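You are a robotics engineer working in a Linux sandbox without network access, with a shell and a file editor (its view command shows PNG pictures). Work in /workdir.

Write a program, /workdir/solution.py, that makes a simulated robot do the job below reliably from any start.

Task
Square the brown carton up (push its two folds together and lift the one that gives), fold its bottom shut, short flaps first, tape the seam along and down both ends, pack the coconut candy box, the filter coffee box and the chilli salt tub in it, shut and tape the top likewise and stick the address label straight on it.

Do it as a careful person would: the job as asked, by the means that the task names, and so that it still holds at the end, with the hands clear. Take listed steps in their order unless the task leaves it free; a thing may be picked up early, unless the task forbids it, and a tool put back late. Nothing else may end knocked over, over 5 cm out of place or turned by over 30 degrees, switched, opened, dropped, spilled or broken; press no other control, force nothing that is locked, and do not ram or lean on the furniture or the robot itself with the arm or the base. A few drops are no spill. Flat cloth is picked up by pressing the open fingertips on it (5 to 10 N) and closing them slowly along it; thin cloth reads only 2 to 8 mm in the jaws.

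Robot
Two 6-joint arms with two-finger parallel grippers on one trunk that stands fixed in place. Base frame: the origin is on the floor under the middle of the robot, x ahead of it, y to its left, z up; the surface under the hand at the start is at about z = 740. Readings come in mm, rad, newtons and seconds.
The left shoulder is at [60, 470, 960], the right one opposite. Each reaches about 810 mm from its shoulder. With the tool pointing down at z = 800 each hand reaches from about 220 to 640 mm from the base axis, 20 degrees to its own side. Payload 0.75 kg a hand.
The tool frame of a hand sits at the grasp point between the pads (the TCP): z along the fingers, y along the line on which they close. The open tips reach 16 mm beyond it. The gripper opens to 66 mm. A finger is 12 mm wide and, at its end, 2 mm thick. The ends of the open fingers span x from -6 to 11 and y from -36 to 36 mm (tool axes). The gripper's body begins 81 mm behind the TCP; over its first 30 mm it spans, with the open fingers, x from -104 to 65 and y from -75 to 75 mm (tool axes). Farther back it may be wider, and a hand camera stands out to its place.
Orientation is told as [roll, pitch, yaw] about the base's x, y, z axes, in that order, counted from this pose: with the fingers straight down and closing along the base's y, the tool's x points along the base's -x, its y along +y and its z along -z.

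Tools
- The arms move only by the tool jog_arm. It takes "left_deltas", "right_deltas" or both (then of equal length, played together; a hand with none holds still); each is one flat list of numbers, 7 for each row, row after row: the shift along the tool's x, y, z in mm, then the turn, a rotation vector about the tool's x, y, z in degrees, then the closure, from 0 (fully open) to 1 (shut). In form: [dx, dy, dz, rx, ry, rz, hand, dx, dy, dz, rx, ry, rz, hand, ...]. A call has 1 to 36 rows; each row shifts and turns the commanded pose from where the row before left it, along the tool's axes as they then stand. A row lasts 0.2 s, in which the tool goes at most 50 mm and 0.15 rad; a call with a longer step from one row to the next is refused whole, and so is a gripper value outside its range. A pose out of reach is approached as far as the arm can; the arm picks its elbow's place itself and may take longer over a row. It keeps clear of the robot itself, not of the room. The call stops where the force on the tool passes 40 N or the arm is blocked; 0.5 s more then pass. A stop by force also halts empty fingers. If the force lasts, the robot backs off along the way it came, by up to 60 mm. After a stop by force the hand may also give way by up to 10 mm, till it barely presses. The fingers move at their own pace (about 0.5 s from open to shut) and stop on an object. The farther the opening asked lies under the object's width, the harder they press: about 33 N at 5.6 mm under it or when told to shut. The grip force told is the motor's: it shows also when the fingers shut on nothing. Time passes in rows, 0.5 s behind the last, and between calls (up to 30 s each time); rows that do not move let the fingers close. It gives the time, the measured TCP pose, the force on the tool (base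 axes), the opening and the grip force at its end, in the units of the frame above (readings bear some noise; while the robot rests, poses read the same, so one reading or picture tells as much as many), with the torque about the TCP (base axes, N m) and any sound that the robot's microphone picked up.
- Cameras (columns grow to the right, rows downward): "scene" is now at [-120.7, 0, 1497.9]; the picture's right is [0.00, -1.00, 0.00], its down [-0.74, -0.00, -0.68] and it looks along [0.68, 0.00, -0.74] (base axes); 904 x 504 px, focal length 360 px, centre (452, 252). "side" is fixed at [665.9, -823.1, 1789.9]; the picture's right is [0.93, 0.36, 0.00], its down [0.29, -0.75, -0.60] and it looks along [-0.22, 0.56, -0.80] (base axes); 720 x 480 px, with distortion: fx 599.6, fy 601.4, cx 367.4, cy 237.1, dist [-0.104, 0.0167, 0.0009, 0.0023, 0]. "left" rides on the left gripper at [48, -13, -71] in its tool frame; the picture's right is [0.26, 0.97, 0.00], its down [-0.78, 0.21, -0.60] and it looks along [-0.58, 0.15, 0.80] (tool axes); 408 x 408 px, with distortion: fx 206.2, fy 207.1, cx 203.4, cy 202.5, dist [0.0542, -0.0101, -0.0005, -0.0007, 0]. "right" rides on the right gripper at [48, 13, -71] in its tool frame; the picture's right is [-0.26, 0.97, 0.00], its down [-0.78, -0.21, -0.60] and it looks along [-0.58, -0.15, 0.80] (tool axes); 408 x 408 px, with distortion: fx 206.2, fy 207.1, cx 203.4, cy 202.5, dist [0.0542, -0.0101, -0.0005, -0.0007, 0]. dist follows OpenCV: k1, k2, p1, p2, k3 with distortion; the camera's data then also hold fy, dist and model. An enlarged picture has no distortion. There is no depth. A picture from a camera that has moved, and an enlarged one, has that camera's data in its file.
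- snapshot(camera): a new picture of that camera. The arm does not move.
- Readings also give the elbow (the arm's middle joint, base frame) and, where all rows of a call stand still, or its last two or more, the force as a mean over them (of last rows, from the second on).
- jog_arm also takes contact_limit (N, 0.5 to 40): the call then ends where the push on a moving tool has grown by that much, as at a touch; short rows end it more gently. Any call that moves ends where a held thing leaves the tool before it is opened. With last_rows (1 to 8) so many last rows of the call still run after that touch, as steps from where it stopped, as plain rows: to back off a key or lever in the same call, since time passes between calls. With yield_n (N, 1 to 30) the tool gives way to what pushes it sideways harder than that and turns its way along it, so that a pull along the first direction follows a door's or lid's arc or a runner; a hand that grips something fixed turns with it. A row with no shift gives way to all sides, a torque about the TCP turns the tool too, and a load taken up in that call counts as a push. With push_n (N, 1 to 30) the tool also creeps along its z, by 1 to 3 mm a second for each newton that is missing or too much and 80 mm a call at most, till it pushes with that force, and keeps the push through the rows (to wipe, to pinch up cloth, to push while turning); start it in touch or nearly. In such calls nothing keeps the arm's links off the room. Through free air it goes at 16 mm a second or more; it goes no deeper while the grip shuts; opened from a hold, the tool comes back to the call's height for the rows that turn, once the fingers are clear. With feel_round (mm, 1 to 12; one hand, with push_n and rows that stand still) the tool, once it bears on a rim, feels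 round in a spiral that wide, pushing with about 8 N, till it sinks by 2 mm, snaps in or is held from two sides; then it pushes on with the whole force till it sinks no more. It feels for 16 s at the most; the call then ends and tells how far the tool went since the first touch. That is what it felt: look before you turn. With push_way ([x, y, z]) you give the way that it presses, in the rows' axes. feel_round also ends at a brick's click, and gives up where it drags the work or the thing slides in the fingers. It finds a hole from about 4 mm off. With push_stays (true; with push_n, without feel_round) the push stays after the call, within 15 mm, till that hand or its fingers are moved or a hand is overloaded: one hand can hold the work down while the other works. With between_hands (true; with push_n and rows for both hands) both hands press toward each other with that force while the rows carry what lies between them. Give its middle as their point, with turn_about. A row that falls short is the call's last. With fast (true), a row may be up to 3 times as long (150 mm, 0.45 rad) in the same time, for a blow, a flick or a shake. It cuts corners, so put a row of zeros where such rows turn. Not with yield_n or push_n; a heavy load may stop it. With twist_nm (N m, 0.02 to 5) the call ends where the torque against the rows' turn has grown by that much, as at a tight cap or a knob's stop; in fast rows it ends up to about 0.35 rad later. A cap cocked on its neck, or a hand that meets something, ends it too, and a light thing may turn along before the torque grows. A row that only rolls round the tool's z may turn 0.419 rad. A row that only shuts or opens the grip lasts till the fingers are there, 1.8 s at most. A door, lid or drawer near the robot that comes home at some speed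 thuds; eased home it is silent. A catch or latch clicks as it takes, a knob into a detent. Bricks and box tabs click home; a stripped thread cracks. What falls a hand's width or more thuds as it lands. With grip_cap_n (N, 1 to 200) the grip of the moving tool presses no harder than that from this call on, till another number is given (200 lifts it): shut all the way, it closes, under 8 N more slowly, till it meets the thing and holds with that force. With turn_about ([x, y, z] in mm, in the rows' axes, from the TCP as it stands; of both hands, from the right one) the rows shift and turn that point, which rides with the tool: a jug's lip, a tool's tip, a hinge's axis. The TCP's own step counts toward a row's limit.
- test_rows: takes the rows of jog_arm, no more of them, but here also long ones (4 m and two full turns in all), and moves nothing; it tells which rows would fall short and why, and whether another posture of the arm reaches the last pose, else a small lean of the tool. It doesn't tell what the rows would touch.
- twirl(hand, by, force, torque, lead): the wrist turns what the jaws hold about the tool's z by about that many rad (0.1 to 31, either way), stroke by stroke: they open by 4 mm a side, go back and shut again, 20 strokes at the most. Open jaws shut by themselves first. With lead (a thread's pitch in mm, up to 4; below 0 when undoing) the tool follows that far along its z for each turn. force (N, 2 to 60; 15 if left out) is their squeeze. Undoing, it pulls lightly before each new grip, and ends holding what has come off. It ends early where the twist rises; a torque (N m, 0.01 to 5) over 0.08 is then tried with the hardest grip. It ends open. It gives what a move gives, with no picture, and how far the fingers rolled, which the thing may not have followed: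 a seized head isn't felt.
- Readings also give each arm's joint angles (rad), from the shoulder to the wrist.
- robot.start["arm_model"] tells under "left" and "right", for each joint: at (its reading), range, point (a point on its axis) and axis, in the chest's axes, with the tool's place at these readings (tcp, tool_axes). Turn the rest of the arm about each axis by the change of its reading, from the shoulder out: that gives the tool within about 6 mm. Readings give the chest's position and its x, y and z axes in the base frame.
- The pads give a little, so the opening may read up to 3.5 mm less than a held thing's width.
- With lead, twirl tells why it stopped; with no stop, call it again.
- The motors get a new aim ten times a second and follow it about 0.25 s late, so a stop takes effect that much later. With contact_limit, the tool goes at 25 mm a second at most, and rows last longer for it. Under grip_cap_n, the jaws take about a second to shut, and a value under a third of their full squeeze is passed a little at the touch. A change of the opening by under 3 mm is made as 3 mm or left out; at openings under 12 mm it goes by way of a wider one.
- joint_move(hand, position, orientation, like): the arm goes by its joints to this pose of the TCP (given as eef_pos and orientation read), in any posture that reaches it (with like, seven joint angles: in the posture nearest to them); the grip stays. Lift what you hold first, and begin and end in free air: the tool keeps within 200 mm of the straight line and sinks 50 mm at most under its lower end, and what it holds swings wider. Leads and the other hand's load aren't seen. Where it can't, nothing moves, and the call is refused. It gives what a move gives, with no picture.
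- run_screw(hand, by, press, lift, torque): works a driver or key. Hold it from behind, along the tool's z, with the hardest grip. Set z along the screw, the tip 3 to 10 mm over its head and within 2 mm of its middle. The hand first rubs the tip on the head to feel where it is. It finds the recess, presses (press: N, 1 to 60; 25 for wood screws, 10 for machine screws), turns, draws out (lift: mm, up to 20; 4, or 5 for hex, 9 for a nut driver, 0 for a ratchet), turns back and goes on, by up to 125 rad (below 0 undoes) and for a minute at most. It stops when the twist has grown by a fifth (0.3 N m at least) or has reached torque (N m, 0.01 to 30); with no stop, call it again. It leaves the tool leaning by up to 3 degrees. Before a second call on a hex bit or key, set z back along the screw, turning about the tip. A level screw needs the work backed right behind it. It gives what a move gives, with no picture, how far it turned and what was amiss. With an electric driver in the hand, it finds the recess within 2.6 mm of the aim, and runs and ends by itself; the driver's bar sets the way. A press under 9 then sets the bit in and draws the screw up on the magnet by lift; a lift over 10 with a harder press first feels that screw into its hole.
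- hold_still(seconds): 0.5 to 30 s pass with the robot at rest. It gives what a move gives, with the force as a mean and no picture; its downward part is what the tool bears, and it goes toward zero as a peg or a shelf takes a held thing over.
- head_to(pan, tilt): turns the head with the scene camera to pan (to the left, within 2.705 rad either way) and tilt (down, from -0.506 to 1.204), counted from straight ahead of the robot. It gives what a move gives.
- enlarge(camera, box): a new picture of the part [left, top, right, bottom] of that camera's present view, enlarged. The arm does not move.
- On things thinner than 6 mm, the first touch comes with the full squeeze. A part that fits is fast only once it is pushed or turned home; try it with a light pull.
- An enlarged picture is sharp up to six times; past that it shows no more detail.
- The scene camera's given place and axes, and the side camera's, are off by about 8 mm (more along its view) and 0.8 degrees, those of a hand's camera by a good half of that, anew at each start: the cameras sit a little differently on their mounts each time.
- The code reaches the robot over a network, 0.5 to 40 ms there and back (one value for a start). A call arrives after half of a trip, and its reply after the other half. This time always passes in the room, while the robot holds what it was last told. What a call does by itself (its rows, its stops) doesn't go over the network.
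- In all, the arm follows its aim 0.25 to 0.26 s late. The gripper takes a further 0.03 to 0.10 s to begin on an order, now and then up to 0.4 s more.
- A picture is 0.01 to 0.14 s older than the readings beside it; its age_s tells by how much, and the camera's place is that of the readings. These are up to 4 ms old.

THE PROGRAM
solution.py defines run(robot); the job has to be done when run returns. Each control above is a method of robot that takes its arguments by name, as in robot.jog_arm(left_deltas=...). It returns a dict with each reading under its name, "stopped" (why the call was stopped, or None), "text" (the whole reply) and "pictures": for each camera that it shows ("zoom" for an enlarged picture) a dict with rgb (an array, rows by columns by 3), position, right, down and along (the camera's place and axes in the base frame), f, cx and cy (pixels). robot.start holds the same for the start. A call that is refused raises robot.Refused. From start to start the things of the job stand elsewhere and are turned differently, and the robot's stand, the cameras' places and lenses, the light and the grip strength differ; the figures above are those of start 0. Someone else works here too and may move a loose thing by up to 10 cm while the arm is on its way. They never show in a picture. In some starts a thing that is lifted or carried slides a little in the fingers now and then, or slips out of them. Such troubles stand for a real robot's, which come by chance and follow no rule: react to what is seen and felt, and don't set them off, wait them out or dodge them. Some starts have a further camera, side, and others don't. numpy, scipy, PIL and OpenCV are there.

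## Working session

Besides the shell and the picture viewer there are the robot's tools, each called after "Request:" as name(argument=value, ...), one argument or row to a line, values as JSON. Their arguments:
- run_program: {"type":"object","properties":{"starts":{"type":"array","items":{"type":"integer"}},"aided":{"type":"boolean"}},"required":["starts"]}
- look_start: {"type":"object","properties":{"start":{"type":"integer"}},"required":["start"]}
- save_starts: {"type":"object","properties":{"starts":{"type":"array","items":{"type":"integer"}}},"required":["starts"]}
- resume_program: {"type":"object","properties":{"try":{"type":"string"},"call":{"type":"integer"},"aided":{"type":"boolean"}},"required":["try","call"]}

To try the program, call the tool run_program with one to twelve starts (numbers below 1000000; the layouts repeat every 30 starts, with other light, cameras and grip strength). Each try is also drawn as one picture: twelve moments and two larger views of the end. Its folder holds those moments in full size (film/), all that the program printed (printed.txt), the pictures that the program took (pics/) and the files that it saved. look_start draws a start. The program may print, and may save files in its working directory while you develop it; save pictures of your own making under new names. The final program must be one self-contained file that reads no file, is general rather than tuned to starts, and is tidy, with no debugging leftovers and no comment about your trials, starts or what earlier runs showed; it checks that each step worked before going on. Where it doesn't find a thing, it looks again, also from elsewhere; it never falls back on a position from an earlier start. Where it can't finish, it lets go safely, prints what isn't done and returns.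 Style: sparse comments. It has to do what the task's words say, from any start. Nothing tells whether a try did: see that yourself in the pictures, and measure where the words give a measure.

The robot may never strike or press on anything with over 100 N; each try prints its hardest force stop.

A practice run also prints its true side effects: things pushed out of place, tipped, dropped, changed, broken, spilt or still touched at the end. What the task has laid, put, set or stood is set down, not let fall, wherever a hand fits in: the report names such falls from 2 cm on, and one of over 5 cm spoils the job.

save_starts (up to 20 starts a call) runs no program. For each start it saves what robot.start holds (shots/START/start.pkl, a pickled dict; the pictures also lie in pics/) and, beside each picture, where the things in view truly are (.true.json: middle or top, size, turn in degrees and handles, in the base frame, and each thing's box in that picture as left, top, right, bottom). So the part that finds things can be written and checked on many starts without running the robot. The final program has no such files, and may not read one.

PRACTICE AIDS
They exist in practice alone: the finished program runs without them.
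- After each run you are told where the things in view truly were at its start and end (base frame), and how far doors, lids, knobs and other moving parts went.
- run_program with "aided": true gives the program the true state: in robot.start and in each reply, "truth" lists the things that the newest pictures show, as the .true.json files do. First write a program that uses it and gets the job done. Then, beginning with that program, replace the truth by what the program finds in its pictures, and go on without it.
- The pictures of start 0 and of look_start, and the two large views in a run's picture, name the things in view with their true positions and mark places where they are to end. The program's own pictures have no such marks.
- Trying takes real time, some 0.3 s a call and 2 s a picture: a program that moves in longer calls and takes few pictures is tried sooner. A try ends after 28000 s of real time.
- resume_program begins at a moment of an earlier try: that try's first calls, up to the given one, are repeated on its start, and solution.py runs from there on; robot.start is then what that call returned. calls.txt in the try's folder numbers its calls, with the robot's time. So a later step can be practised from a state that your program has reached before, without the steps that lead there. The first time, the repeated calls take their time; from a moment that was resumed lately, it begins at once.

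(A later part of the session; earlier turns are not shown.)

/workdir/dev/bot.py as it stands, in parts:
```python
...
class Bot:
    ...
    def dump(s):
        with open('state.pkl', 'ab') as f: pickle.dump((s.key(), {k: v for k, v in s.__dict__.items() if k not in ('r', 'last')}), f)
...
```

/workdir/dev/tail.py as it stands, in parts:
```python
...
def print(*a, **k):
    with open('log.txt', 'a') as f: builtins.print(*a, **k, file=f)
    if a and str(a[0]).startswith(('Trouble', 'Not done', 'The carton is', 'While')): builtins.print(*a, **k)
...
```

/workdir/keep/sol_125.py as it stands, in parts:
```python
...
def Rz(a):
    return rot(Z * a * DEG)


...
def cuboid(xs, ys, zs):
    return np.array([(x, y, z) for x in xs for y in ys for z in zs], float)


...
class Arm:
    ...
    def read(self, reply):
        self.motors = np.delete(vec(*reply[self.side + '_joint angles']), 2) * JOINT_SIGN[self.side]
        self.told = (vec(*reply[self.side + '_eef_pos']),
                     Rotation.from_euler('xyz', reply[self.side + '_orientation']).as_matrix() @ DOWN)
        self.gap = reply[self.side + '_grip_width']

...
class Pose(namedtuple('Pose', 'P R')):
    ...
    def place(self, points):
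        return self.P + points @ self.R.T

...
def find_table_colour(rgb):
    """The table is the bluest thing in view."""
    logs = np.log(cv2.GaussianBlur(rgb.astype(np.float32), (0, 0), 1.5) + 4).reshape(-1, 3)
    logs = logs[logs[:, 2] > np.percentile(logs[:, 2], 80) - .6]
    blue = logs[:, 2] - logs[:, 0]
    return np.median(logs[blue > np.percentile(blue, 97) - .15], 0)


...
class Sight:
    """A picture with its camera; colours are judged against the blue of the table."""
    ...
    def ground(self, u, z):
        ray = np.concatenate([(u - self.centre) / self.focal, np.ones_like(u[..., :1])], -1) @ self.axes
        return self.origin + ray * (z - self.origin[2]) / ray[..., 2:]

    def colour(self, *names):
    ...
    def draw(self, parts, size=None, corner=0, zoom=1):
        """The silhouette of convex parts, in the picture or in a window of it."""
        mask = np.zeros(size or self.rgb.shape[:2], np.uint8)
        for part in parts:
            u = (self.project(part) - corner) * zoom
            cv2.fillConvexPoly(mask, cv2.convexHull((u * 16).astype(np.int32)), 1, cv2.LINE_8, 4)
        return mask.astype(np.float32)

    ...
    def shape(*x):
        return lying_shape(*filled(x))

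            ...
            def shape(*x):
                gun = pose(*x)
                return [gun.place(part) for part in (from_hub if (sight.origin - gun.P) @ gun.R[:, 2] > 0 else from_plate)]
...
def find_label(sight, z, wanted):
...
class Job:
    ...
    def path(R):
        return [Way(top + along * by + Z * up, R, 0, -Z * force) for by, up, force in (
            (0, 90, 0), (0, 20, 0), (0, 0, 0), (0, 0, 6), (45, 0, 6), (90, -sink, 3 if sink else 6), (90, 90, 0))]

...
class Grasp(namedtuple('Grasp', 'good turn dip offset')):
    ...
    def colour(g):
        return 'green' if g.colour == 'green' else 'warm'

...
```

View /workdir/v/m.png

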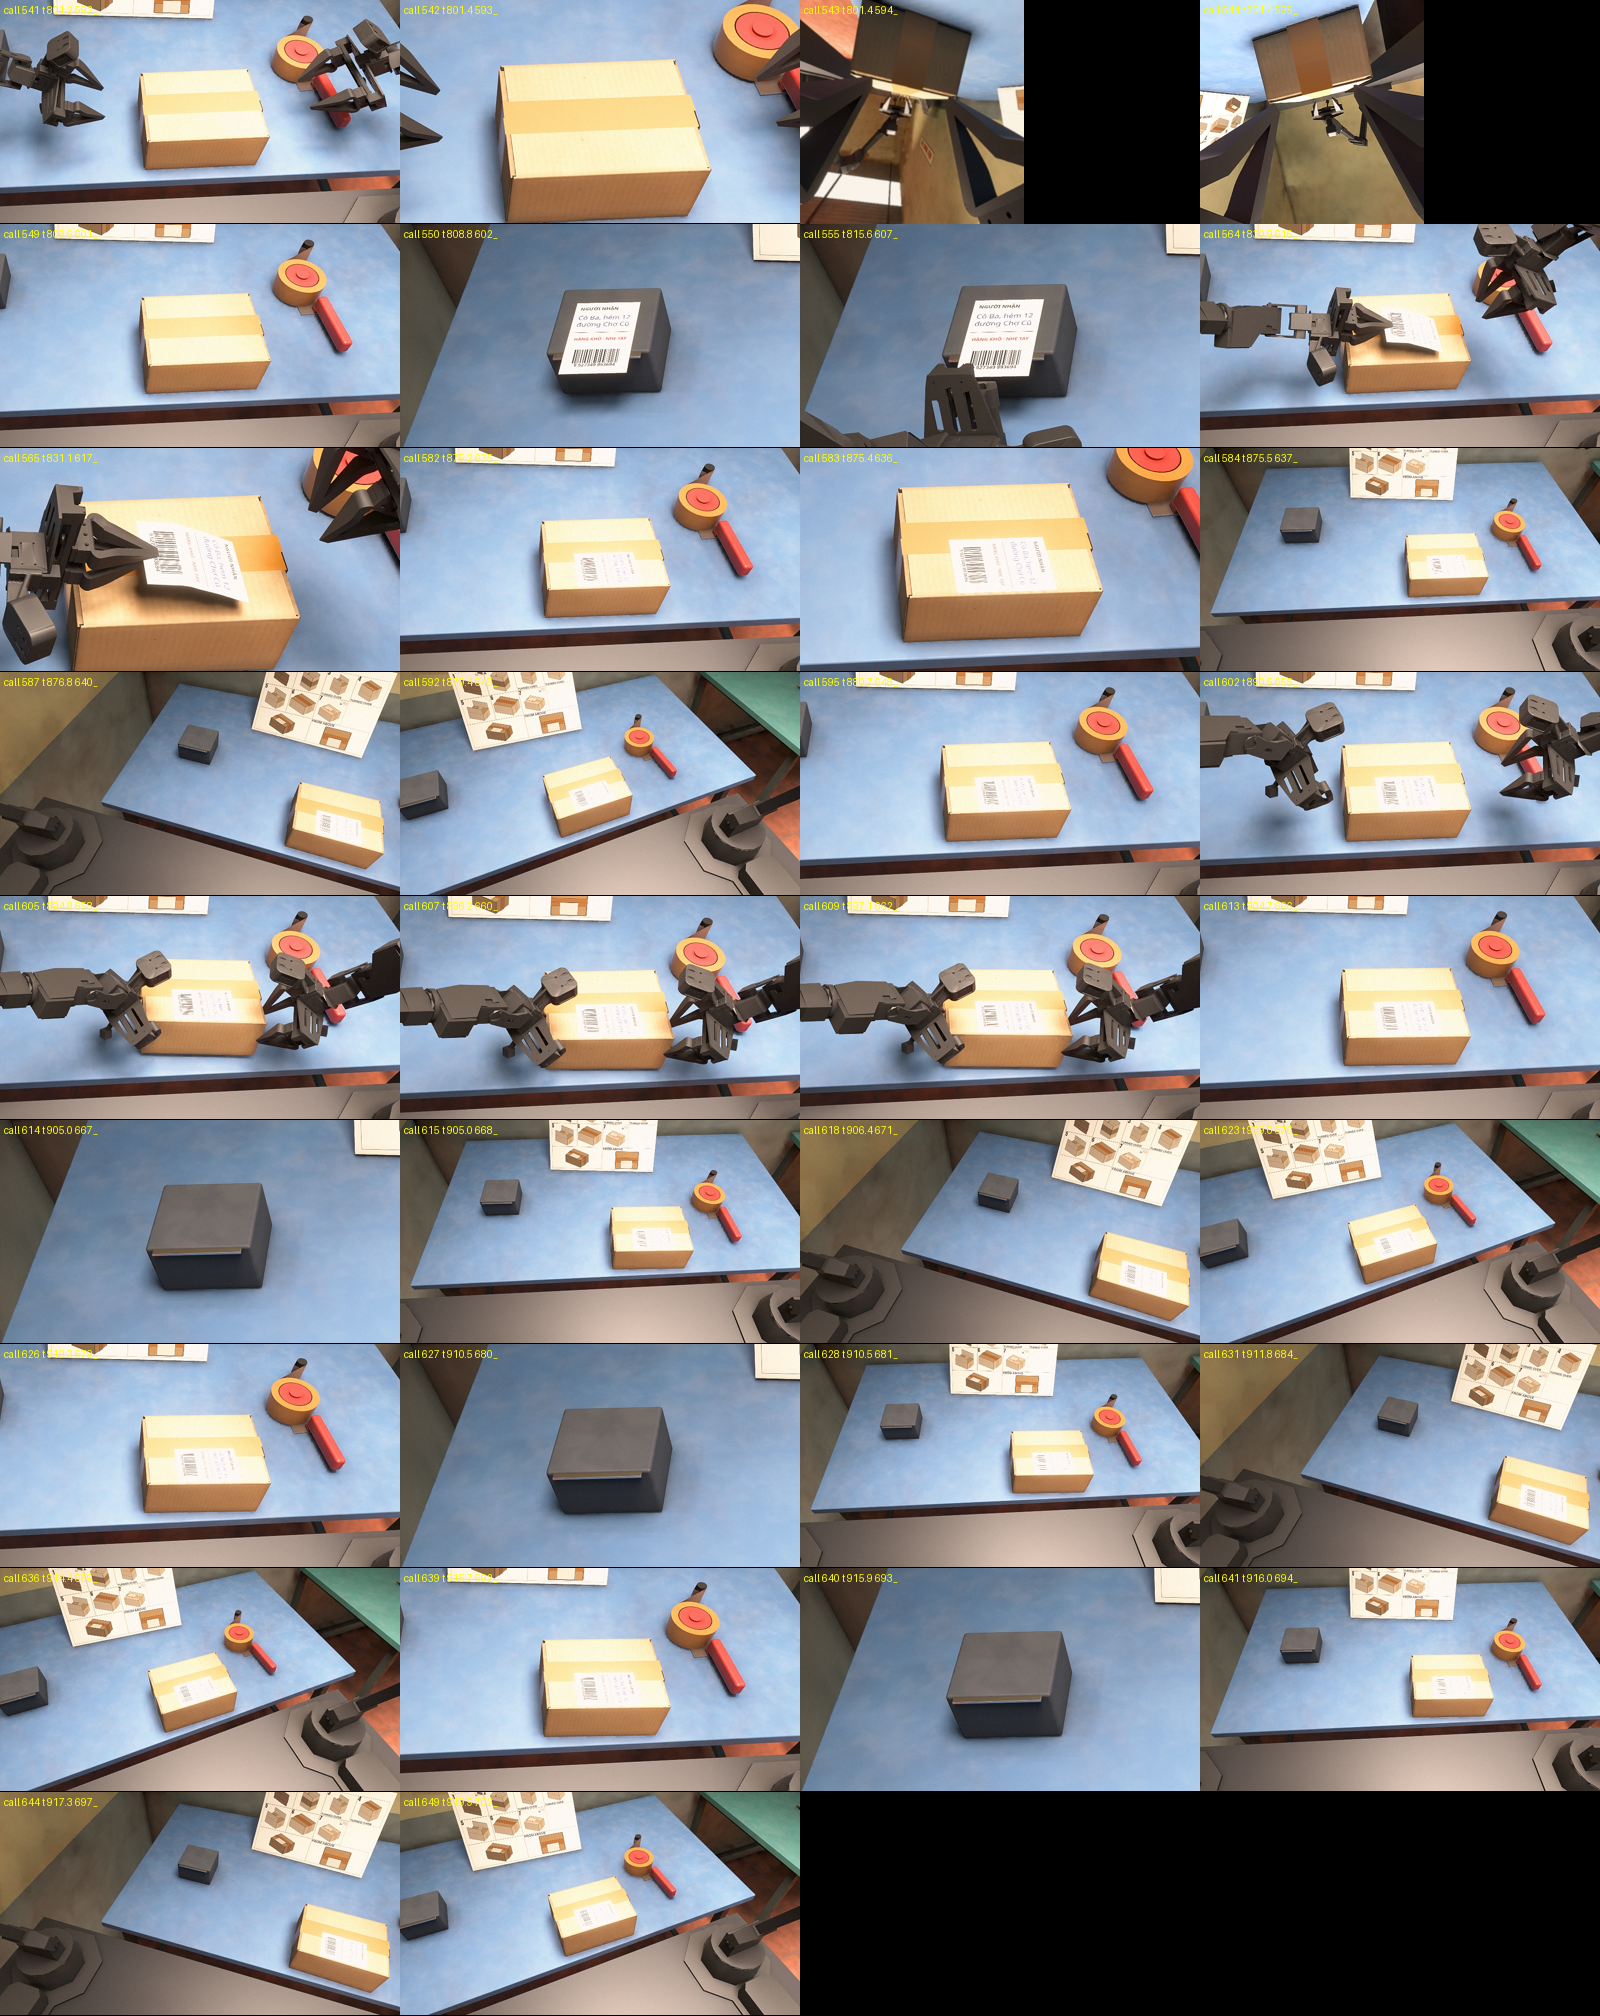

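```bash
cd /workdir && sed -n 1,400p src/b_robot.py | grep -n "def look" -A22; ls runs/125_start268/pics | head -30; cat runs/125_start268/pics/636_zoom.json; ls runs | wc -l; du -sh runs; df -h /workdir | tail -1
```

```text
116:    def look(self):
117-        """A picture of the hand's camera, placed by the calibrated joints."""
118-        picture = self.rig.call('enlarge', camera=self.side, box=[0, 0, 408, 408])['pictures']['zoom']
119-        sight = Sight(picture, np.zeros(6), self.table_colour)
120-        (p, R), now = self.told, self.now
121-        turn = now.R @ R.T
122-        sight.origin, sight.axes = now.P - now.R @ self.point + turn @ (sight.origin - p), sight.axes @ turn.T
123-        return sight
124-
125-    def go(self, *ways, **options):
126-        self.rig.play({self: ways}, **options)
127-
128-    def shift(self, by, **options):
129-        self.go(Way(self.goal.P + by), **options)
130-
131-    def grip(self, gap, **options):
132-        self.held = None
133-        self.go(self.goal.opened(gap), hold=3, **options)
134-
135-    def mind(self, name):
136-        """From now on, notice if the fingers close further."""
137-        self.held = name, self.gap - 8
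138-
--
280:    def look(self, P, height):
281-        """An enlarged scene picture about a place, `height` mm high there."""
282-        wide = self.wide
283-        rows, columns = wide.rgb.shape[:2]
284-        half = vec(columns / rows, 1) * height * wide.scale(P) / 2
285-        u = wide.project(P)
286-        box = np.r_[np.maximum(u - half, 0), np.minimum(u + half, (columns, rows))]
287-        picture = self.call('enlarge', camera='scene', box=[int(v) for v in box])['pictures']['zoom']
288-        return Sight(picture, self.camera_error, self.table_colour)
000_left.json
000_left.png
000_right.json
000_right.png
000_scene.json
000_scene.png
000_side.json
000_side.png
004_scene.json
004_scene.png
008_zoom.json
008_zoom.png
010_zoom.json
010_zoom.png
012_zoom.json
012_zoom.png
014_zoom.json
014_zoom.png
017_zoom.json
017_zoom.png
019_zoom.json
019_zoom.png
021_zoom.json
021_zoom.png
024_zoom.json
024_zoom.png
030_zoom.json
030_zoom.png
032_zoom.json
032_zoom.png
{"position": [-123.2, -4.8, 1494.4], "right": [-0.0571, -0.9984, 0.0], "down": [-0.7626, 0.0436, -0.6454], "along": [0.6443, -0.0369, -0.7639], "f": 1546.6, "cx": 126.5, "cy": 138.6, "age_s": 0.04}381
31G	runs
/dev/vda        252G   33G   49G  40% /
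```

```bash
cd /workdir && cat runs/125_start244/printed.txt; cat src/g_tape.py
```

```text
Trouble taping the bottom: the tape gun has slipped out of the fingers.
Trouble taping the bottom: the tape gun does not lie free.
Trouble taping the bottom: the tape gun does not lie free.
Trouble taping the bottom: a pose is out of reach.
While letting go: a pose is out of reach
While letting go: a pose is out of reach
While letting go: a pose is out of reach
Trouble taping the bottom: the tape gun has slipped out of the fingers.
Trouble taping the bottom: the tape does not cover the seam and both ends.
The carton is packed, taped and labelled.


# ---------------------------------------------------------------- the tape gun

IN_LINE = frame(-X, Z)


def gun_in_hand(tilt, slip, across):
    """The gun's pose in the tool's axes."""
    R = Rx(1) @ Ry(tilt) @ IN_LINE
    return Pose(vec(across, 0, 6) + R @ (X * slip - GRIP), R)


def find_held_gun(sight, hand):
    def placed(*parts):
        return lambda *x: [hand.place(gun_in_hand(*x).place(points)) for points in parts]

    layer = placed(GUN_HANDLE, GUN_ROLL), ['card', 'red'], ['table', 'white']
    x, quality = sight.fit([layer], [(tilt, 0, -4) for tilt in range(-45, 31, 15)], (4, 6, 3), doubt=vec(90, 20, 4))
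    print('held gun', x.round(1), round(quality, 2), gun_in_hand(*x).at(*ROLLER).round(1), end=' ')  # DEV
    if quality < .7 or abs(x[1]) > 45 or sight.share(placed(GUN_ROLL)(*x), 'card') < .15:
        raise Failed('the tape gun is not seen in the hand')
    return x


def see_held_gun(job):
    """Look at the hanging gun edge-on, and make its roller the working point."""
    rig, right = job.rig, job.right
    hand = Pose(*right.now[:2])
    x = find_held_gun(rig.look(hand.at(0, 0, 100), 320), hand)
    job.gun = gun_in_hand(*x)
    right.load = job.gun.at(30, 0, 0), Z * 4.5
    print(gun_rel(job))  # DEV
    return x[0]


def look_down(job, x, y):
    """A picture from the right hand, held that far from the work place."""
    job.right.enter([Way(job.work + vec(x, y, 300), aimed(35, 100), OPEN)])
    sight = job.right.look()
    job.right.park()
    return sight


def see_gun(job, expected):
    """A fallen gun may lie behind or beside the carton, where the hand sees more of it than the head."""
    if job.gun_left:
        return search(job.rig, lambda sight: find_gun(sight, expected), expected.P)
    find = partial(find_fallen_gun, carton=job.box.place(carton_shape(90, LONG_DOWN, STRAIGHT)))
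    for turn in range(3):
        place = (None, (110, -110), (-10, -190))[(job.tries // 2 + turn) % 3]
        with suppress(Failed):
            return find(look_down(job, *place)) if place else search(job.rig, find, expected.P, 460)
    raise Failed('the tape gun is not seen')


def showing_gun(job, lean=0):
    P = vec(job.work[0] + 60, -500, TABLE + 290)
    return Way(P, Rz(heading(P - job.rig.wide.origin) + 90) @ Ry(-lean) @ DOWN, 0)


def on_edge(gun):
    return abs(gun.R[2, 2]) < .5


def hand_room(job, way):
    """How far the hand keeps from the carton and the robot's trunk."""
    return clearance(hand_points(way), [(job.box, vec(88, 118, 85)), TRUNK])


def draw_gun(job, gun):
    """Press on top of the roll and draw it to the open table; if it stands on edge, across, until it falls over."""
    right, hub = job.right, gun.at(*HUB)
    top, along, sink = hub + Z * 26, unit((showing_gun(job).P - Y * 40 - hub) * vec(1, 1, 0)), 0
    if on_edge(gun):
        top, along, sink = hub + Z * 54, gun.R[:, 2] * (1 if gun.R[:, 2] @ along > .3 else -1), 17

    def path(R):
        return [Way(top + along * by + Z * up, R, 0, -Z * force) for by, up, force in (
            (0, 90, 0), (0, 20, 0), (0, 0, 0), (0, 0, 6), (45, 0, 6), (90, -sink, 3 if sink else 6), (90, 90, 0))]

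    def worth(ways):
        return right.best_posture(ways)[0] > 0, min(20, *[hand_room(job, way) for way in ways])

    out, inward = heading(top - SHOULDER['right']), heading(job.box.P - top)
    ways = max((path(aimed(*lean)) for lean in ((out, 80), (out, 100), (inward, 65), (inward, 50))), key=worth)
    right.enter(ways)
    right.go(*ways[1:], step=12)
    right.park()


def lay_gun_flat(job, gun):
    """Take a leaning gun by the neck of its handle and lay it on the open table."""
    right, flat = job.right, Pose(vec(job.work[0] + 20, -490, GUN_HEIGHT), Rz(-20))

    def at_neck(pose, gap):
        return Way(pose.at(-52, -17, -10), aimed(heading(pose.R[:, 0]), 108), gap)

    ways = [at_neck(gun, 58).backed(110), at_neck(gun, 58), at_neck(gun, 0), at_neck(flat, 0).moved(Z * 50),
            at_neck(flat, 0), at_neck(flat, 58), at_neck(flat, 58).backed(100)]
    right.enter(ways)
    for way in ways[1:]:
        right.go(way, step=12, hold=3)
        print('lay', lags(job))  # DEV
    right.park()


def lifting(job, gun, lean):
    """Down to the handle and up with it. An upturned gun is taken with the hand turned round, a far one is drawn nearer."""
    yaw, upturned, P = heading(gun.R[:, 0]), gun.R[2, 2] < 0, gun.at(*GRIP)
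    out = (P - SHOULDER['right']) * vec(1, 1, 0)

    def way(up, lean, ahead=0, gap=58, twist=1.):
        nearer = unit(out) * max(0, norm(out) - 470) * up / 250 * (not gap)
        turn = np.clip(wrap(yaw + 180 * upturned - heading(out)), -168, 168) * twist
        R = Rz(heading(out) + turn) @ Ry(lean if upturned else -lean) @ DOWN
        return Way(P + Rz(yaw) @ vec(ahead, 0, up) - nearer, R, gap)

    untwist = [way(260, 0, -20, 0, .5)] * bool(upturned or abs(gun.yaw) > 80)
    return [way(110, lean), way(40, lean), way(0, lean), way(80, lean, 10, 0), way(160, lean / 2, 0, 0),
            way(250, 0, -20, 0), *untwist, showing_gun(job)]


def find_gun_to_take(job):
    """Where the gun lies and how the hand leans to take it, after laying a fallen one flat, clear and within reach."""
    def worth(lean):
        ways = [way.moved(way.R @ TIP) for way in lifting(job, gun, lean)]
        return min(job.right.best_posture(ways)[0] / .03, min(hand_room(job, way) for way in ways[:4]) / 15, 1)

    gun = see_gun(job, job.gun_home)
    for _ in range(4):
        lean, leans = max((15, 0, -18), key=worth), .5 < gun.R[2, 2] < .95
        print('gun room', lean, round(worth(lean), 2), gun.R[2].round(1))  # DEV
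        if job.gun_left or worth(lean) > .6 and not on_edge(gun) and not leans:
            return gun, lean
        (lay_gun_flat if leans else draw_gun)(job, gun)
        gun = see_gun(job, gun)
    raise Failed('the tape gun does not lie free')


def reaches_left_end(job):
    """Whether the gun is tilted far enough in the fingers for that."""
    ways = [rolling(job, ON_END + 12, DOWN_END, 3), rolling(job, ON_END - 10, LID + 6, 8)]
    return job.right.best_posture([way.moved(-way.R @ job.gun.at(*ROLLER)) for way in ways])[0] > .27


def take_gun(job):
    """Lift the gun by its handle; its weight swings it down until it hangs in line with the fingers."""
    right = job.right
    right.withdraw()
    gun, slant = find_gun_to_take(job)
    right.work_with(ZERO)
    right.enter(lifting(job, gun, slant))
    if job.gun_left:
        gun = see_gun(job, gun)
        if norm(gun.P - job.gun_left.P) > 15:
            job.gun_home = gun
        job.gun_left = gun
    ways = lifting(job, gun, slant)
    right.go(*ways[:2])
    right.go(ways[2], step=15)
    right.grip(0, grip_cap_n=200)
    if not 15 < right.gap < 28:
        right.grip(58)
        raise Failed('the handle of the tape gun is not in the fingers')
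    job.gun, job.gun_left = gun_in_hand(0, 0, -4), None
    right.mind('tape gun')
    right.load = Z * 60, Z * 3.5
    right.go(*ways[3:], step=20)
    lean = 17 - see_held_gun(job)
    for _ in range(3):
        right.go(showing_gun(job, lean), turn=.08, hold=2)
        right.go(showing_gun(job, 10), turn=.08, hold=1)
        if see_held_gun(job) > 9 and reaches_left_end(job):
            break
        lean += 10
    right.work_with(job.gun.at(*ROLLER))


def put_gun_back(job):
    """Stand the gun on its nose and let it down about that."""
    right, home = job.right, job.gun_home
    lean = max(heading(job.gun.R[::-2, 0]), 10) + 20
    right.work_with(ZERO)

    def way(pitch, slant, up=0):
        P = home.at(141, -17, -29) + home.R @ Ry(pitch) @ vec(-235, 0, 29)
        return Way(P + Z * up, home.R @ Ry(-slant) @ DOWN, 0)

    right.go(way(70, lean, 70), way(70, lean, 20), turn=.1)
    right.load = Z * 60, Z * 3
    right.go(way(68, lean), way(50, 28), way(30, 20), way(15, 15), way(0, 15, -1), step=14)
    right.load = ZERO, ZERO
    print('laid', lags(job), truth_gun(job).P)  # DEV
    right.grip(50)
    job.gun = None
    right.shift(Z * 130, step=25)
    right.work_with(TIP)
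    gun = search(job.rig, lambda sight: find_gun(sight, home), home.P)
    print('back', gun.P - home.P, gun.yaw - home.yaw)  # DEV
    if norm(gun.P - home.P) > 35 or abs(wrap(gun.yaw - home.yaw)) > 20:
        raise Failed('the tape gun is not back in its place')
    job.gun_left = gun


def return_gun(job):
    """Fetch the gun if it has fallen, or was not seen back in its place."""
    if not job.gun_left:
        see_box(job, LONG_DOWN)
        take_gun(job)
        put_gun_back(job)


# ---------------------------------------------------------------- taping

END = HALF_LENGTH + BOARD
ON_TOP, ON_END, DOWN_END = LID + 12.5, END + 12.5, LID - 66


def rolling(job, y, z, slant, x=0):
    """The roller at that place over the seam, with the gun slanting to the right."""
    box = job.box
    return Way(box.at(x + (-2, 0, -8, 6, -14, 12)[job.tries % 6], y, z), box.R @ Rx(slant) @ DOWN @ IN_LINE @ job.gun.R.T, 0)


def hover(job, *stations):
    job.right.go(*[rolling(job, *station) for station in stations], turn=.1)


def stroke(job, push, *stations):
    """Set the roller on with just that force and roll it through the stations. Gives how far off it met the card."""
    rig, left, right = job.rig, job.left, job.right
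    push, ways = job.box.R @ push, [rolling(job, *station) for station in stations]
    hold = left.goal
    braced = hold.pushing(hold.F - push * vec(.7, .7, 0))
    widest = right.gap + 2.5
    trace(job, 'hover')  # DEV
    right.go(ways[0].moved(-14 * unit(push)), step=12)
    rig.both((braced, right.goal.pushing(push)), step=5)
    rig.settle(right, widest=widest)
    trace(job, 'on')  # DEV
    miss = right.goal.P - ways[0].P
    for way in ways[1:]:
        rig.both((braced, way.moved(miss).pushing(push)), step=10, turn=.08)
        trace(job, 'at')  # DEV
    rig.both((hold, ways[-1].moved(-10 * unit(push))), step=12)
    return miss


def bare_spots(sight, box, spots):
    """Those of the spots (y, z) on the seam's line that look no different from the card beside them."""
    def tint(y, z, xs):
        return sight.tint(box.place(cuboid(xs, (y,), (z,))))

    print([round(norm(tint(*spot, range(-9, 10, 2)) - tint(*spot, [*range(-62, -40, 2), *range(42, 64, 2)])), 2) for spot in spots])  # DEV
    return [spot for spot in spots
            if norm(tint(*spot, range(-9, 10, 2)) - tint(*spot, [*range(-62, -40, 2), *range(42, 64, 2)])) < .07]


def seam_is_bare(job):
    return len(bare_spots(job.rig.look(job.box.at(0, 0, LID), 260), job.box, [(y, LID) for y in range(-45, 20, 10)])) > 3


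def tack(job):
    """A first piece of tape keeps the long flaps down."""
    hover(job, (-240, ON_TOP + 10, 30), (-130, ON_TOP + 40, 40), (0, ON_TOP + 18, 40, 3))
    stroke(job, -Z * 8, (0, ON_TOP, 40, 3), (-70, ON_TOP, 40, 3))
    hover(job, (-220, ON_TOP + 50, 40))
    if seam_is_bare(job):
        raise Failed('the tape has not taken')


def holding(box, x, height=0):
    return Way(box.at(x, 50, LID + height), box.R @ aimed(-42, 35), 0)


def hold_down(job, x):
    """The left fingertips press on the top, x from the seam."""
    left, box = job.left, job.box
    left.go(Way(left.goal.P), Way(left.goal.P + Z * 10), holding(box, x, 20), step=20)
    left.go(holding(box, x, 4), holding(box, x, 4).pushing(-Z * 20), step=10)
    job.rig.settle(left)


def run_tape(job):
    """Up the left end, along the seam and down the right end, where the blade cuts."""
    left, box = job.left, job.box
    left.withdraw()
    left.enter([holding(box, -54, 30).backed(60), holding(box, -54), holding(box, 0)])
    unmoved(job, SHUT)
    hold_down(job, -54)
    hover(job, (-110, ON_TOP + 45, 38), (ON_END + 22, ON_TOP + 25, 25), (ON_END + 18, LID - 20, 12), (ON_END + 12, DOWN_END, 3))
    stroke(job, -Y * 6, (ON_END - 10, DOWN_END, 3), (ON_END - 10, LID + 6, 8))
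    hover(job, (ON_END + 5, ON_TOP + 20, 15), (60, ON_TOP + 18, 25, 2))
    miss = stroke(job, -Z * 8, (60, ON_TOP, 25, 2), (95, ON_TOP, 25, 2), (-END - 25, ON_TOP, 30, 7))
    edge = LID + np.clip(miss[2], -10, 15) - 8 * (job.tries % 2)
    hover(job, (-ON_END - 40, ON_TOP + 5, 45), (-ON_END - 25, edge - 28, 64))
    hold_down(job, 0)
    stroke(job, Y * 7, *[(-ON_END - 4, edge - depth, slant) for depth, slant in ((28, 64), (6, 64), (56, 64), (56, 42))])
    hover(job, (-ON_END - 120, DOWN_END + 30, 30))
    trace(job, 'off')  # DEV
    left.withdraw()


def clear_gun(job):
    """From wherever the roller is, take the gun up and to the right of the carton."""
    right, box = job.right, job.box
    _, y, z = (right.now.P - box.P) @ box.R
    if right.point[2] > 100 and y > -ON_END - 60:
        aside = 20 * np.sign(y) * (z < LID + 8)
        right.go(right.now.moved(box.R @ vec(0, aside, 10)), rolling(job, y + aside, ON_TOP + 40, 25 if y > 0 else 40),
                 rolling(job, -220, ON_TOP + 50, 40), step=20)


def check_tape(job):
    rig, box = job.rig, job.box
    views = at_ends(Pose(box.at(0, 0, LID + 10), box.R), END + 80, 32, 0, OPEN)
    rig.enter([raised(views, 40), views])
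    rig.both(views)
    box = see_box(job, SHUT)
    bare = bare_spots(rig.look(box.at(0, 0, LID), 260), box, [(y, LID) for y in range(-104, 105, 13)])
    depths = (12, 23, 34, 45) if job.tries < 4 else (12, 23, 34)
    for arm in rig.arms:
        bare += bare_spots(arm.look(), box, [(END * arm.outward[1], LID - depth) for depth in depths])
    return bare


def tape(job):
    return_gun(job)
    if not job.taped:
        hold_flaps(job)
        see_box(job, SHUT)
        take_gun(job)
        if seam_is_bare(job):
            tack(job)
        run_tape(job)
        job.taped = True
        put_gun_back(job)
    bare, job.taped = check_tape(job), False
    if bare:
        raise Failed('the tape does not cover the seam and both ends')


# ---------------------------------------------------------------- turning the carton upright

BALANCE, ROLLING = 10, INVERTED + 45


def turning(job, start, u, z, dip, reach=112):
    """Both hands at that part of the half turn from the start to the work place."""
    P = start.P + (job.work - start.P) * u
    return at_ends(Pose(vec(*P[:2], z), Rz(start.yaw * (1 - u))), reach, dip, 180 - 180 * u)


def half_turn(job, start):
    """From over the inverted carton's end walls to over the work place."""
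    low = INVERTED - BALANCE
    stages = [(0, ROLLING, -20, 190), (0, low + 10, -20, 150), (0, low, -20, 130), (0, low, -20), (0, low + 30, -8)]
    stages += [(u, ROLLING, 14 * u - 7) for u in np.linspace(0, 1, 13)[1:-1]] + [(1, INVERTED, 7)]
    return [turning(job, start, *stage) for stage in stages]


def clear_of_feeder(job):
    """Where the carton is, after sliding it if the left hand's camera would pass too near the label feeder."""
    def rooms(start):
        return [clearance(np.vstack([hand_points(way) for way in ways]), obstacles(job, carton=False))
                for ways in zip(*half_turn(job, start))]

    def worth(start):
        left, right = rooms(start)
        return min(left, 22) + min(right, 4) - norm(start.P - job.work) / 8 - abs(start.yaw) / 4

    box = centred(job, SHUT)
    print('turn rooms', np.round(rooms(box)))  # DEV
    if rooms(box)[0] > 10:
        return box
    best = max((Pose(job.work + vec(x, y, 0), Rz(yaw)) for x in (0, -15) for y in (0, -15, -30) for yaw in (0, 4, 8)), key=worth)
    print('better', best.P, best.yaw, np.round(rooms(best)))  # DEV
    return slide(job, SHUT, best.P, best.yaw) if rooms(best)[0] > rooms(box)[0] + 4 else box


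def turn_over(job):
    """Squeeze the end walls at the carton's balance and roll it upright."""
    rig, start = job.rig, clear_of_feeder(job)
    path = half_turn(job, start)

    def landing(up, dip=30, reach=112):
        return turning(job, start, 1, UPRIGHT + BALANCE + up, dip, reach)

    rig.enter(path + [landing(0), landing(70, 30, 190)])
    unmoved(job, SHUT)
    rig.both(*path[1:3])
    rig.both(path[3], squeezing(path[3], 16), step=10, hold=1)
    print('squeeze', lags(job), truth_box(job))  # DEV
    rig.both(squeezing(path[4], 16), step=10)
    print('lifted', lags(job), truth_box(job))  # DEV
    rig.both(*[squeezing(pair, 16) for pair in path[5:]], step=20, turn=.1)
    print('rolled', lags(job), truth_box(job))  # DEV
    rig.both(*[squeezing(landing(up, dip), 16) for up, dip in ((32, 13), (12, 23), (-4, 30))], step=12, hold=1)
    print('down', lags(job), truth_box(job))  # DEV
    rig.both(landing(-2), landing(2, 30, 125), step=8)
    rig.both(landing(70, 30, 190))
    job.box, job.folded = Pose(vec(*job.work[:2], UPRIGHT), np.eye(3)), False
    see_box(job, STRAIGHT)
```

```bash
cd /workdir && cat > dev/labelset.py <<'EOF'
# collect the final label-check close-ups of recent runs with the table colour -> v/labelset.pkl
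import sys,glob,json,pickle,re
import numpy as np
from PIL import Image
sys.path.insert(0,'/workdir'); import importlib.util
spec=importlib.util.spec_from_file_location('s','/workdir/keep/sol_125.py'); s=importlib.util.module_from_spec(spec); spec.loader.exec_module(s)
def load(f):
    j=json.load(open(f[:-4]+'.json')); j['rgb']=np.asarray(Image.open(f).convert('RGB')); return j
out=[]
for d in sorted(glob.glob('/workdir/runs/1[012]?_start*')):
    try: txt=open(d+'/printed.txt').read()
    except: continue
    if 'packed, taped and labelled' not in txt and not d.endswith('125_start268'): continue
    num=lambda f:int(f.split('/')[-1].split('_')[0])
    zs=sorted(glob.glob(d+'/pics/*_zoom.png'),key=num); sc=sorted(glob.glob(d+'/pics/*_scene.png'),key=num)
    if len(sc)<2 or len(zs)<50: continue
    tc=s.find_table_colour(load(sc[1])['rgb'])
    if d.endswith('125_start268'): zs=[z for z in zs if num(z)<=636]
    out.append((d.split('/')[-1],tc,zs[-12:]))
pickle.dump(out,open('/workdir/v/labelset.pkl','wb')); print(len(out),[o[0] for o in out])
EOF
python3 dev/labelset.py; cat > /tmp/a.py <<'EOF'
import pickle,json,numpy as np,importlib.util,cv2
from PIL import Image
spec=importlib.util.spec_from_file_location('s','/workdir/keep/sol_125.py'); s=importlib.util.module_from_spec(spec); spec.loader.exec_module(s)
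def load(f):
    j=json.load(open(f[:-4]+'.json')); j['rgb']=np.asarray(Image.open(f).convert('RGB')); return j
S=pickle.load(open('/workdir/v/labelset.pkl','rb'))
n,tc,zs=[o for o in S if o[0]=='125_start268'][0]
rows=[]
for f in (zs[-1],'/workdir/runs/125_start268/pics/617_zoom.png'):
    p=load(f); si=s.Sight(p,np.zeros(6),tc)
    m=np.zeros_like(p['rgb']); m[si.colour('card')]=(150,90,20); m[si.colour('table')]=(0,0,200); m[si.colour('white')]=255
    rows.append(np.hstack([p['rgb'],m])); print(p['rgb'].shape)
print(np.exp(tc)-4)
rgb=load(zs[-1])['rgb']; H,W=rgb.shape[:2]
for fy,fx in ((.23,.5),(.32,.33),(.45,.52),(.58,.3),(.58,.7),(.75,.5)): print(fy,fx,rgb[int(fy*H),int(fx*W)])
w=min(r.shape[1] for r in rows)
Image.fromarray(np.vstack([r[:,:w] for r in rows])).save('/workdir/v/a.png')
EOF
python3 /tmp/a.py
```

```text
78 ['101_start20', '101_start24', '101_start29', '102_start12', '102_start19', '102_start20', '102_start25', '103_start182', '103_start183', '103_start184', '103_start185', '103_start186', '103_start187', '103_start188', '103_start189', '103_start191', '103_start192', '103_start193', '107_start194', '107_start195', '107_start196', '107_start197', '107_start198', '107_start200', '107_start201', '107_start202', '107_start203', '107_start205', '108_start199', '109_start169', '109_start199', '109_start204', '112_start206', '112_start207', '112_start208', '112_start209', '112_start210', '112_start211', '112_start212', '112_start214', '112_start215', '112_start216', '112_start217', '116_start218', '116_start219', '116_start220', '116_start221', '116_start222', '116_start223', '116_start224', '116_start225', '116_start226', '116_start227', '116_start228', '116_start229', '118_start230', '118_start231', '118_start232', '118_start233', '118_start234', '118_start235',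 '118_start237', '118_start238', '118_start239', '118_start240', '118_start241', '125_start242', '125_start243', '125_start244', '125_start251', '125_start253', '125_start257', '125_start259', '125_start261', '125_start262', '125_start265', '125_start266', '125_start268']
(504, 904, 3)
(504, 904, 3)
[139.66841 163.09775 192.89038]
0.23 0.5 [254 244 198]
0.32 0.33 [251 235 183]
0.45 0.52 [254 251 248]
0.58 0.3 [255 242 191]
0.58 0.7 [255 246 200]
0.75 0.5 [162 111  72]
```

View /workdir/v/a.png

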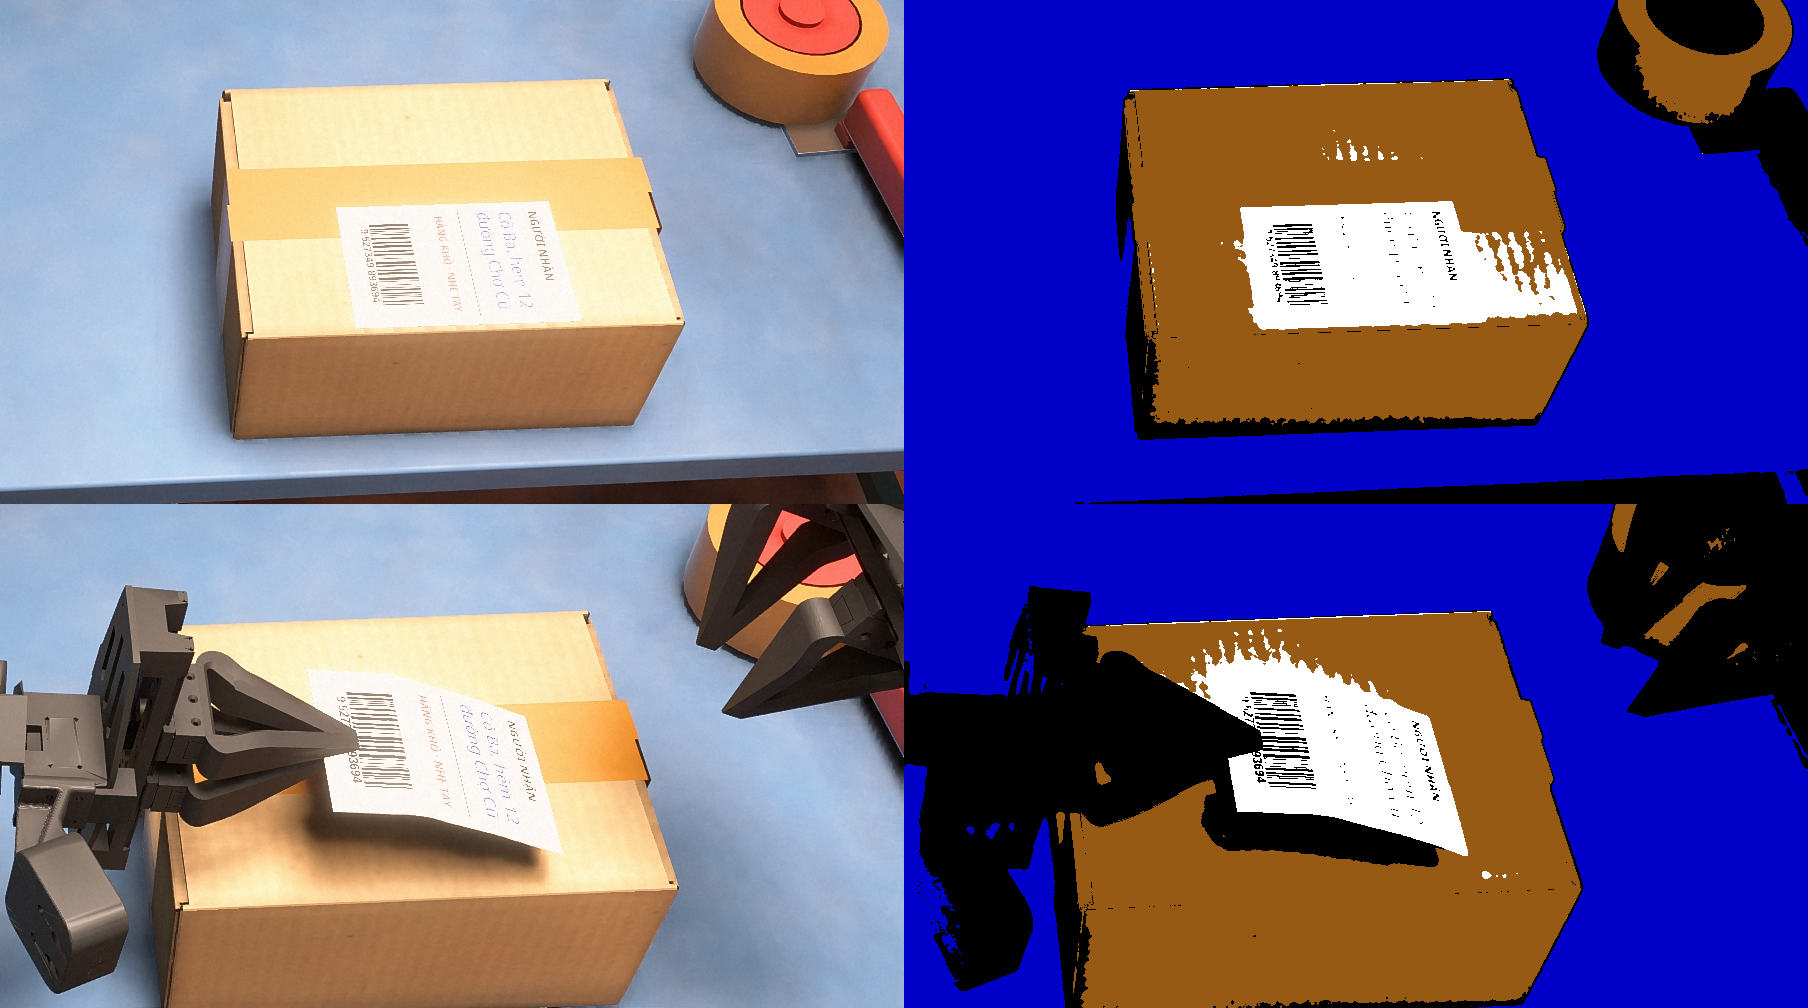

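```bash
cd /workdir && cat > /tmp/b.py <<'EOF'
import pickle,json,numpy as np,importlib.util,cv2
from PIL import Image
spec=importlib.util.spec_from_file_location('s','/workdir/keep/sol_125.py'); s=importlib.util.module_from_spec(spec); spec.loader.exec_module(s)
def load(f):
    j=json.load(open(f[:-4]+'.json')); j['rgb']=np.asarray(Image.open(f).convert('RGB')); return j
S=pickle.load(open('/workdir/v/labelset.pkl','rb'))
rows=[]
for n,tc,zs in S:
    f=None
    for z in zs[::-1]:
        j=json.load(open(z[:-4]+'.json'))
        if 1500<j['f']<1600: f=z;break
    if not f: print(n,'none'); continue
    p=load(f); si=s.Sight(p,np.zeros(6),tc)
    try: L=s.find_label(si,843,lambda p:p[1]<-100)
    except s.Failed:
        L=s.Pose(si.ground(np.array([457.,265]),843),s.Rz(-90+2)); print(n,'failed')
    if L.R[1,0]>0: L=s.Pose(L.P,L.R@s.Rz(180))
    logs=np.log(cv2.GaussianBlur(p['rgb'].astype(np.float32),(0,0),.8)+4); r,l,b=np.moveaxis(logs-tc,-1,0); r,b=r-l,b-l
    lab=(si.draw([L.place(s.LABEL*.92)])>0)&si.colour('white')
    lid=si.draw([L.place(s.cuboid((66,90),(-30,5),(0,))),L.place(s.cuboid((-90,-66),(-30,5),(0,))),L.place(s.cuboid((-80,80),(75,105),(0,)))])>0
    rows.append((np.percentile(b[lid],97),n,np.percentile(b[lab],[5,50]).round(2),np.median(p['rgb'][lab],0),np.percentile(b[lid],[50,97]).round(2),np.median(p['rgb'][lid],0),np.median(r[lab]).round(2),np.median(r[lid]).round(2)))
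rows.sort(key=lambda o:o[0])
for o in rows: print(*o[1:])
EOF
python3 /tmp/b.py; grep -n "'white'" src/*.py
```

```text
107_start197 failed
src/c_vision.py:163:                            'red': red, 'white': white, 'card': card, 'orange': card & (r > .74) & (b < -.95),
src/c_vision.py:383:                  layer([], [GUN_PLATE], ['card', 'white'], [])]
src/c_vision.py:406:    mask = cv2.morphologyEx(sight.colour('white').astype(np.uint8), cv2.MORPH_CLOSE, np.ones((7, 7)))
src/g_tape.py:18:    layer = placed(GUN_HANDLE, GUN_ROLL), ['card', 'red'], ['table', 'white']
src/i_label.py:24:    share = job.rig.look(label.P, 240).share([label.place(LABEL)], 'white')
src/i_label.py:65:    x, quality = sight.fit([(shape, ['white'], ['card', 'table'])], [(0, 0, yaw, 30) for yaw in (-20, 0, 20)], (4, 4, 4, 8))Traceback (most recent call last):
  File "/tmp/b.py", line 22, in <module>
    rows.append((np.percentile(b[lid],97),n,np.percentile(b[lab],[5,50]).round(2),np.median(p['rgb'][lab],0),np.percentile(b[lid],[50,97]).round(2),np.median(p['rgb'][lid],0),np.median(r[lab]).round(2),np.median(r[lid]).round(2)))
                                            ~~~~~~~~~~~~~^^^^^^^^^^^^^^^
    return _quantile_unchecked(
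        a, q, axis, out, overwrite_input, method, keepdims, weights)
    return _ureduce(a,
                    func=_quantile_ureduce_func,
    ...<5 lines>...
                    overwrite_input=overwrite_input,
                    method=method)
    r = func(a, **kwargs)
    result = _quantile(arr,
                       quantiles=q,
    ...<2 lines>...
                       out=out,
                       weights=wgt)
    slices_having_nans = np.isnan(arr[-1, ...])
                                  ~~~^^^^^^^^^
IndexError: index -1 is out of bounds for axis 0 with size 0
```

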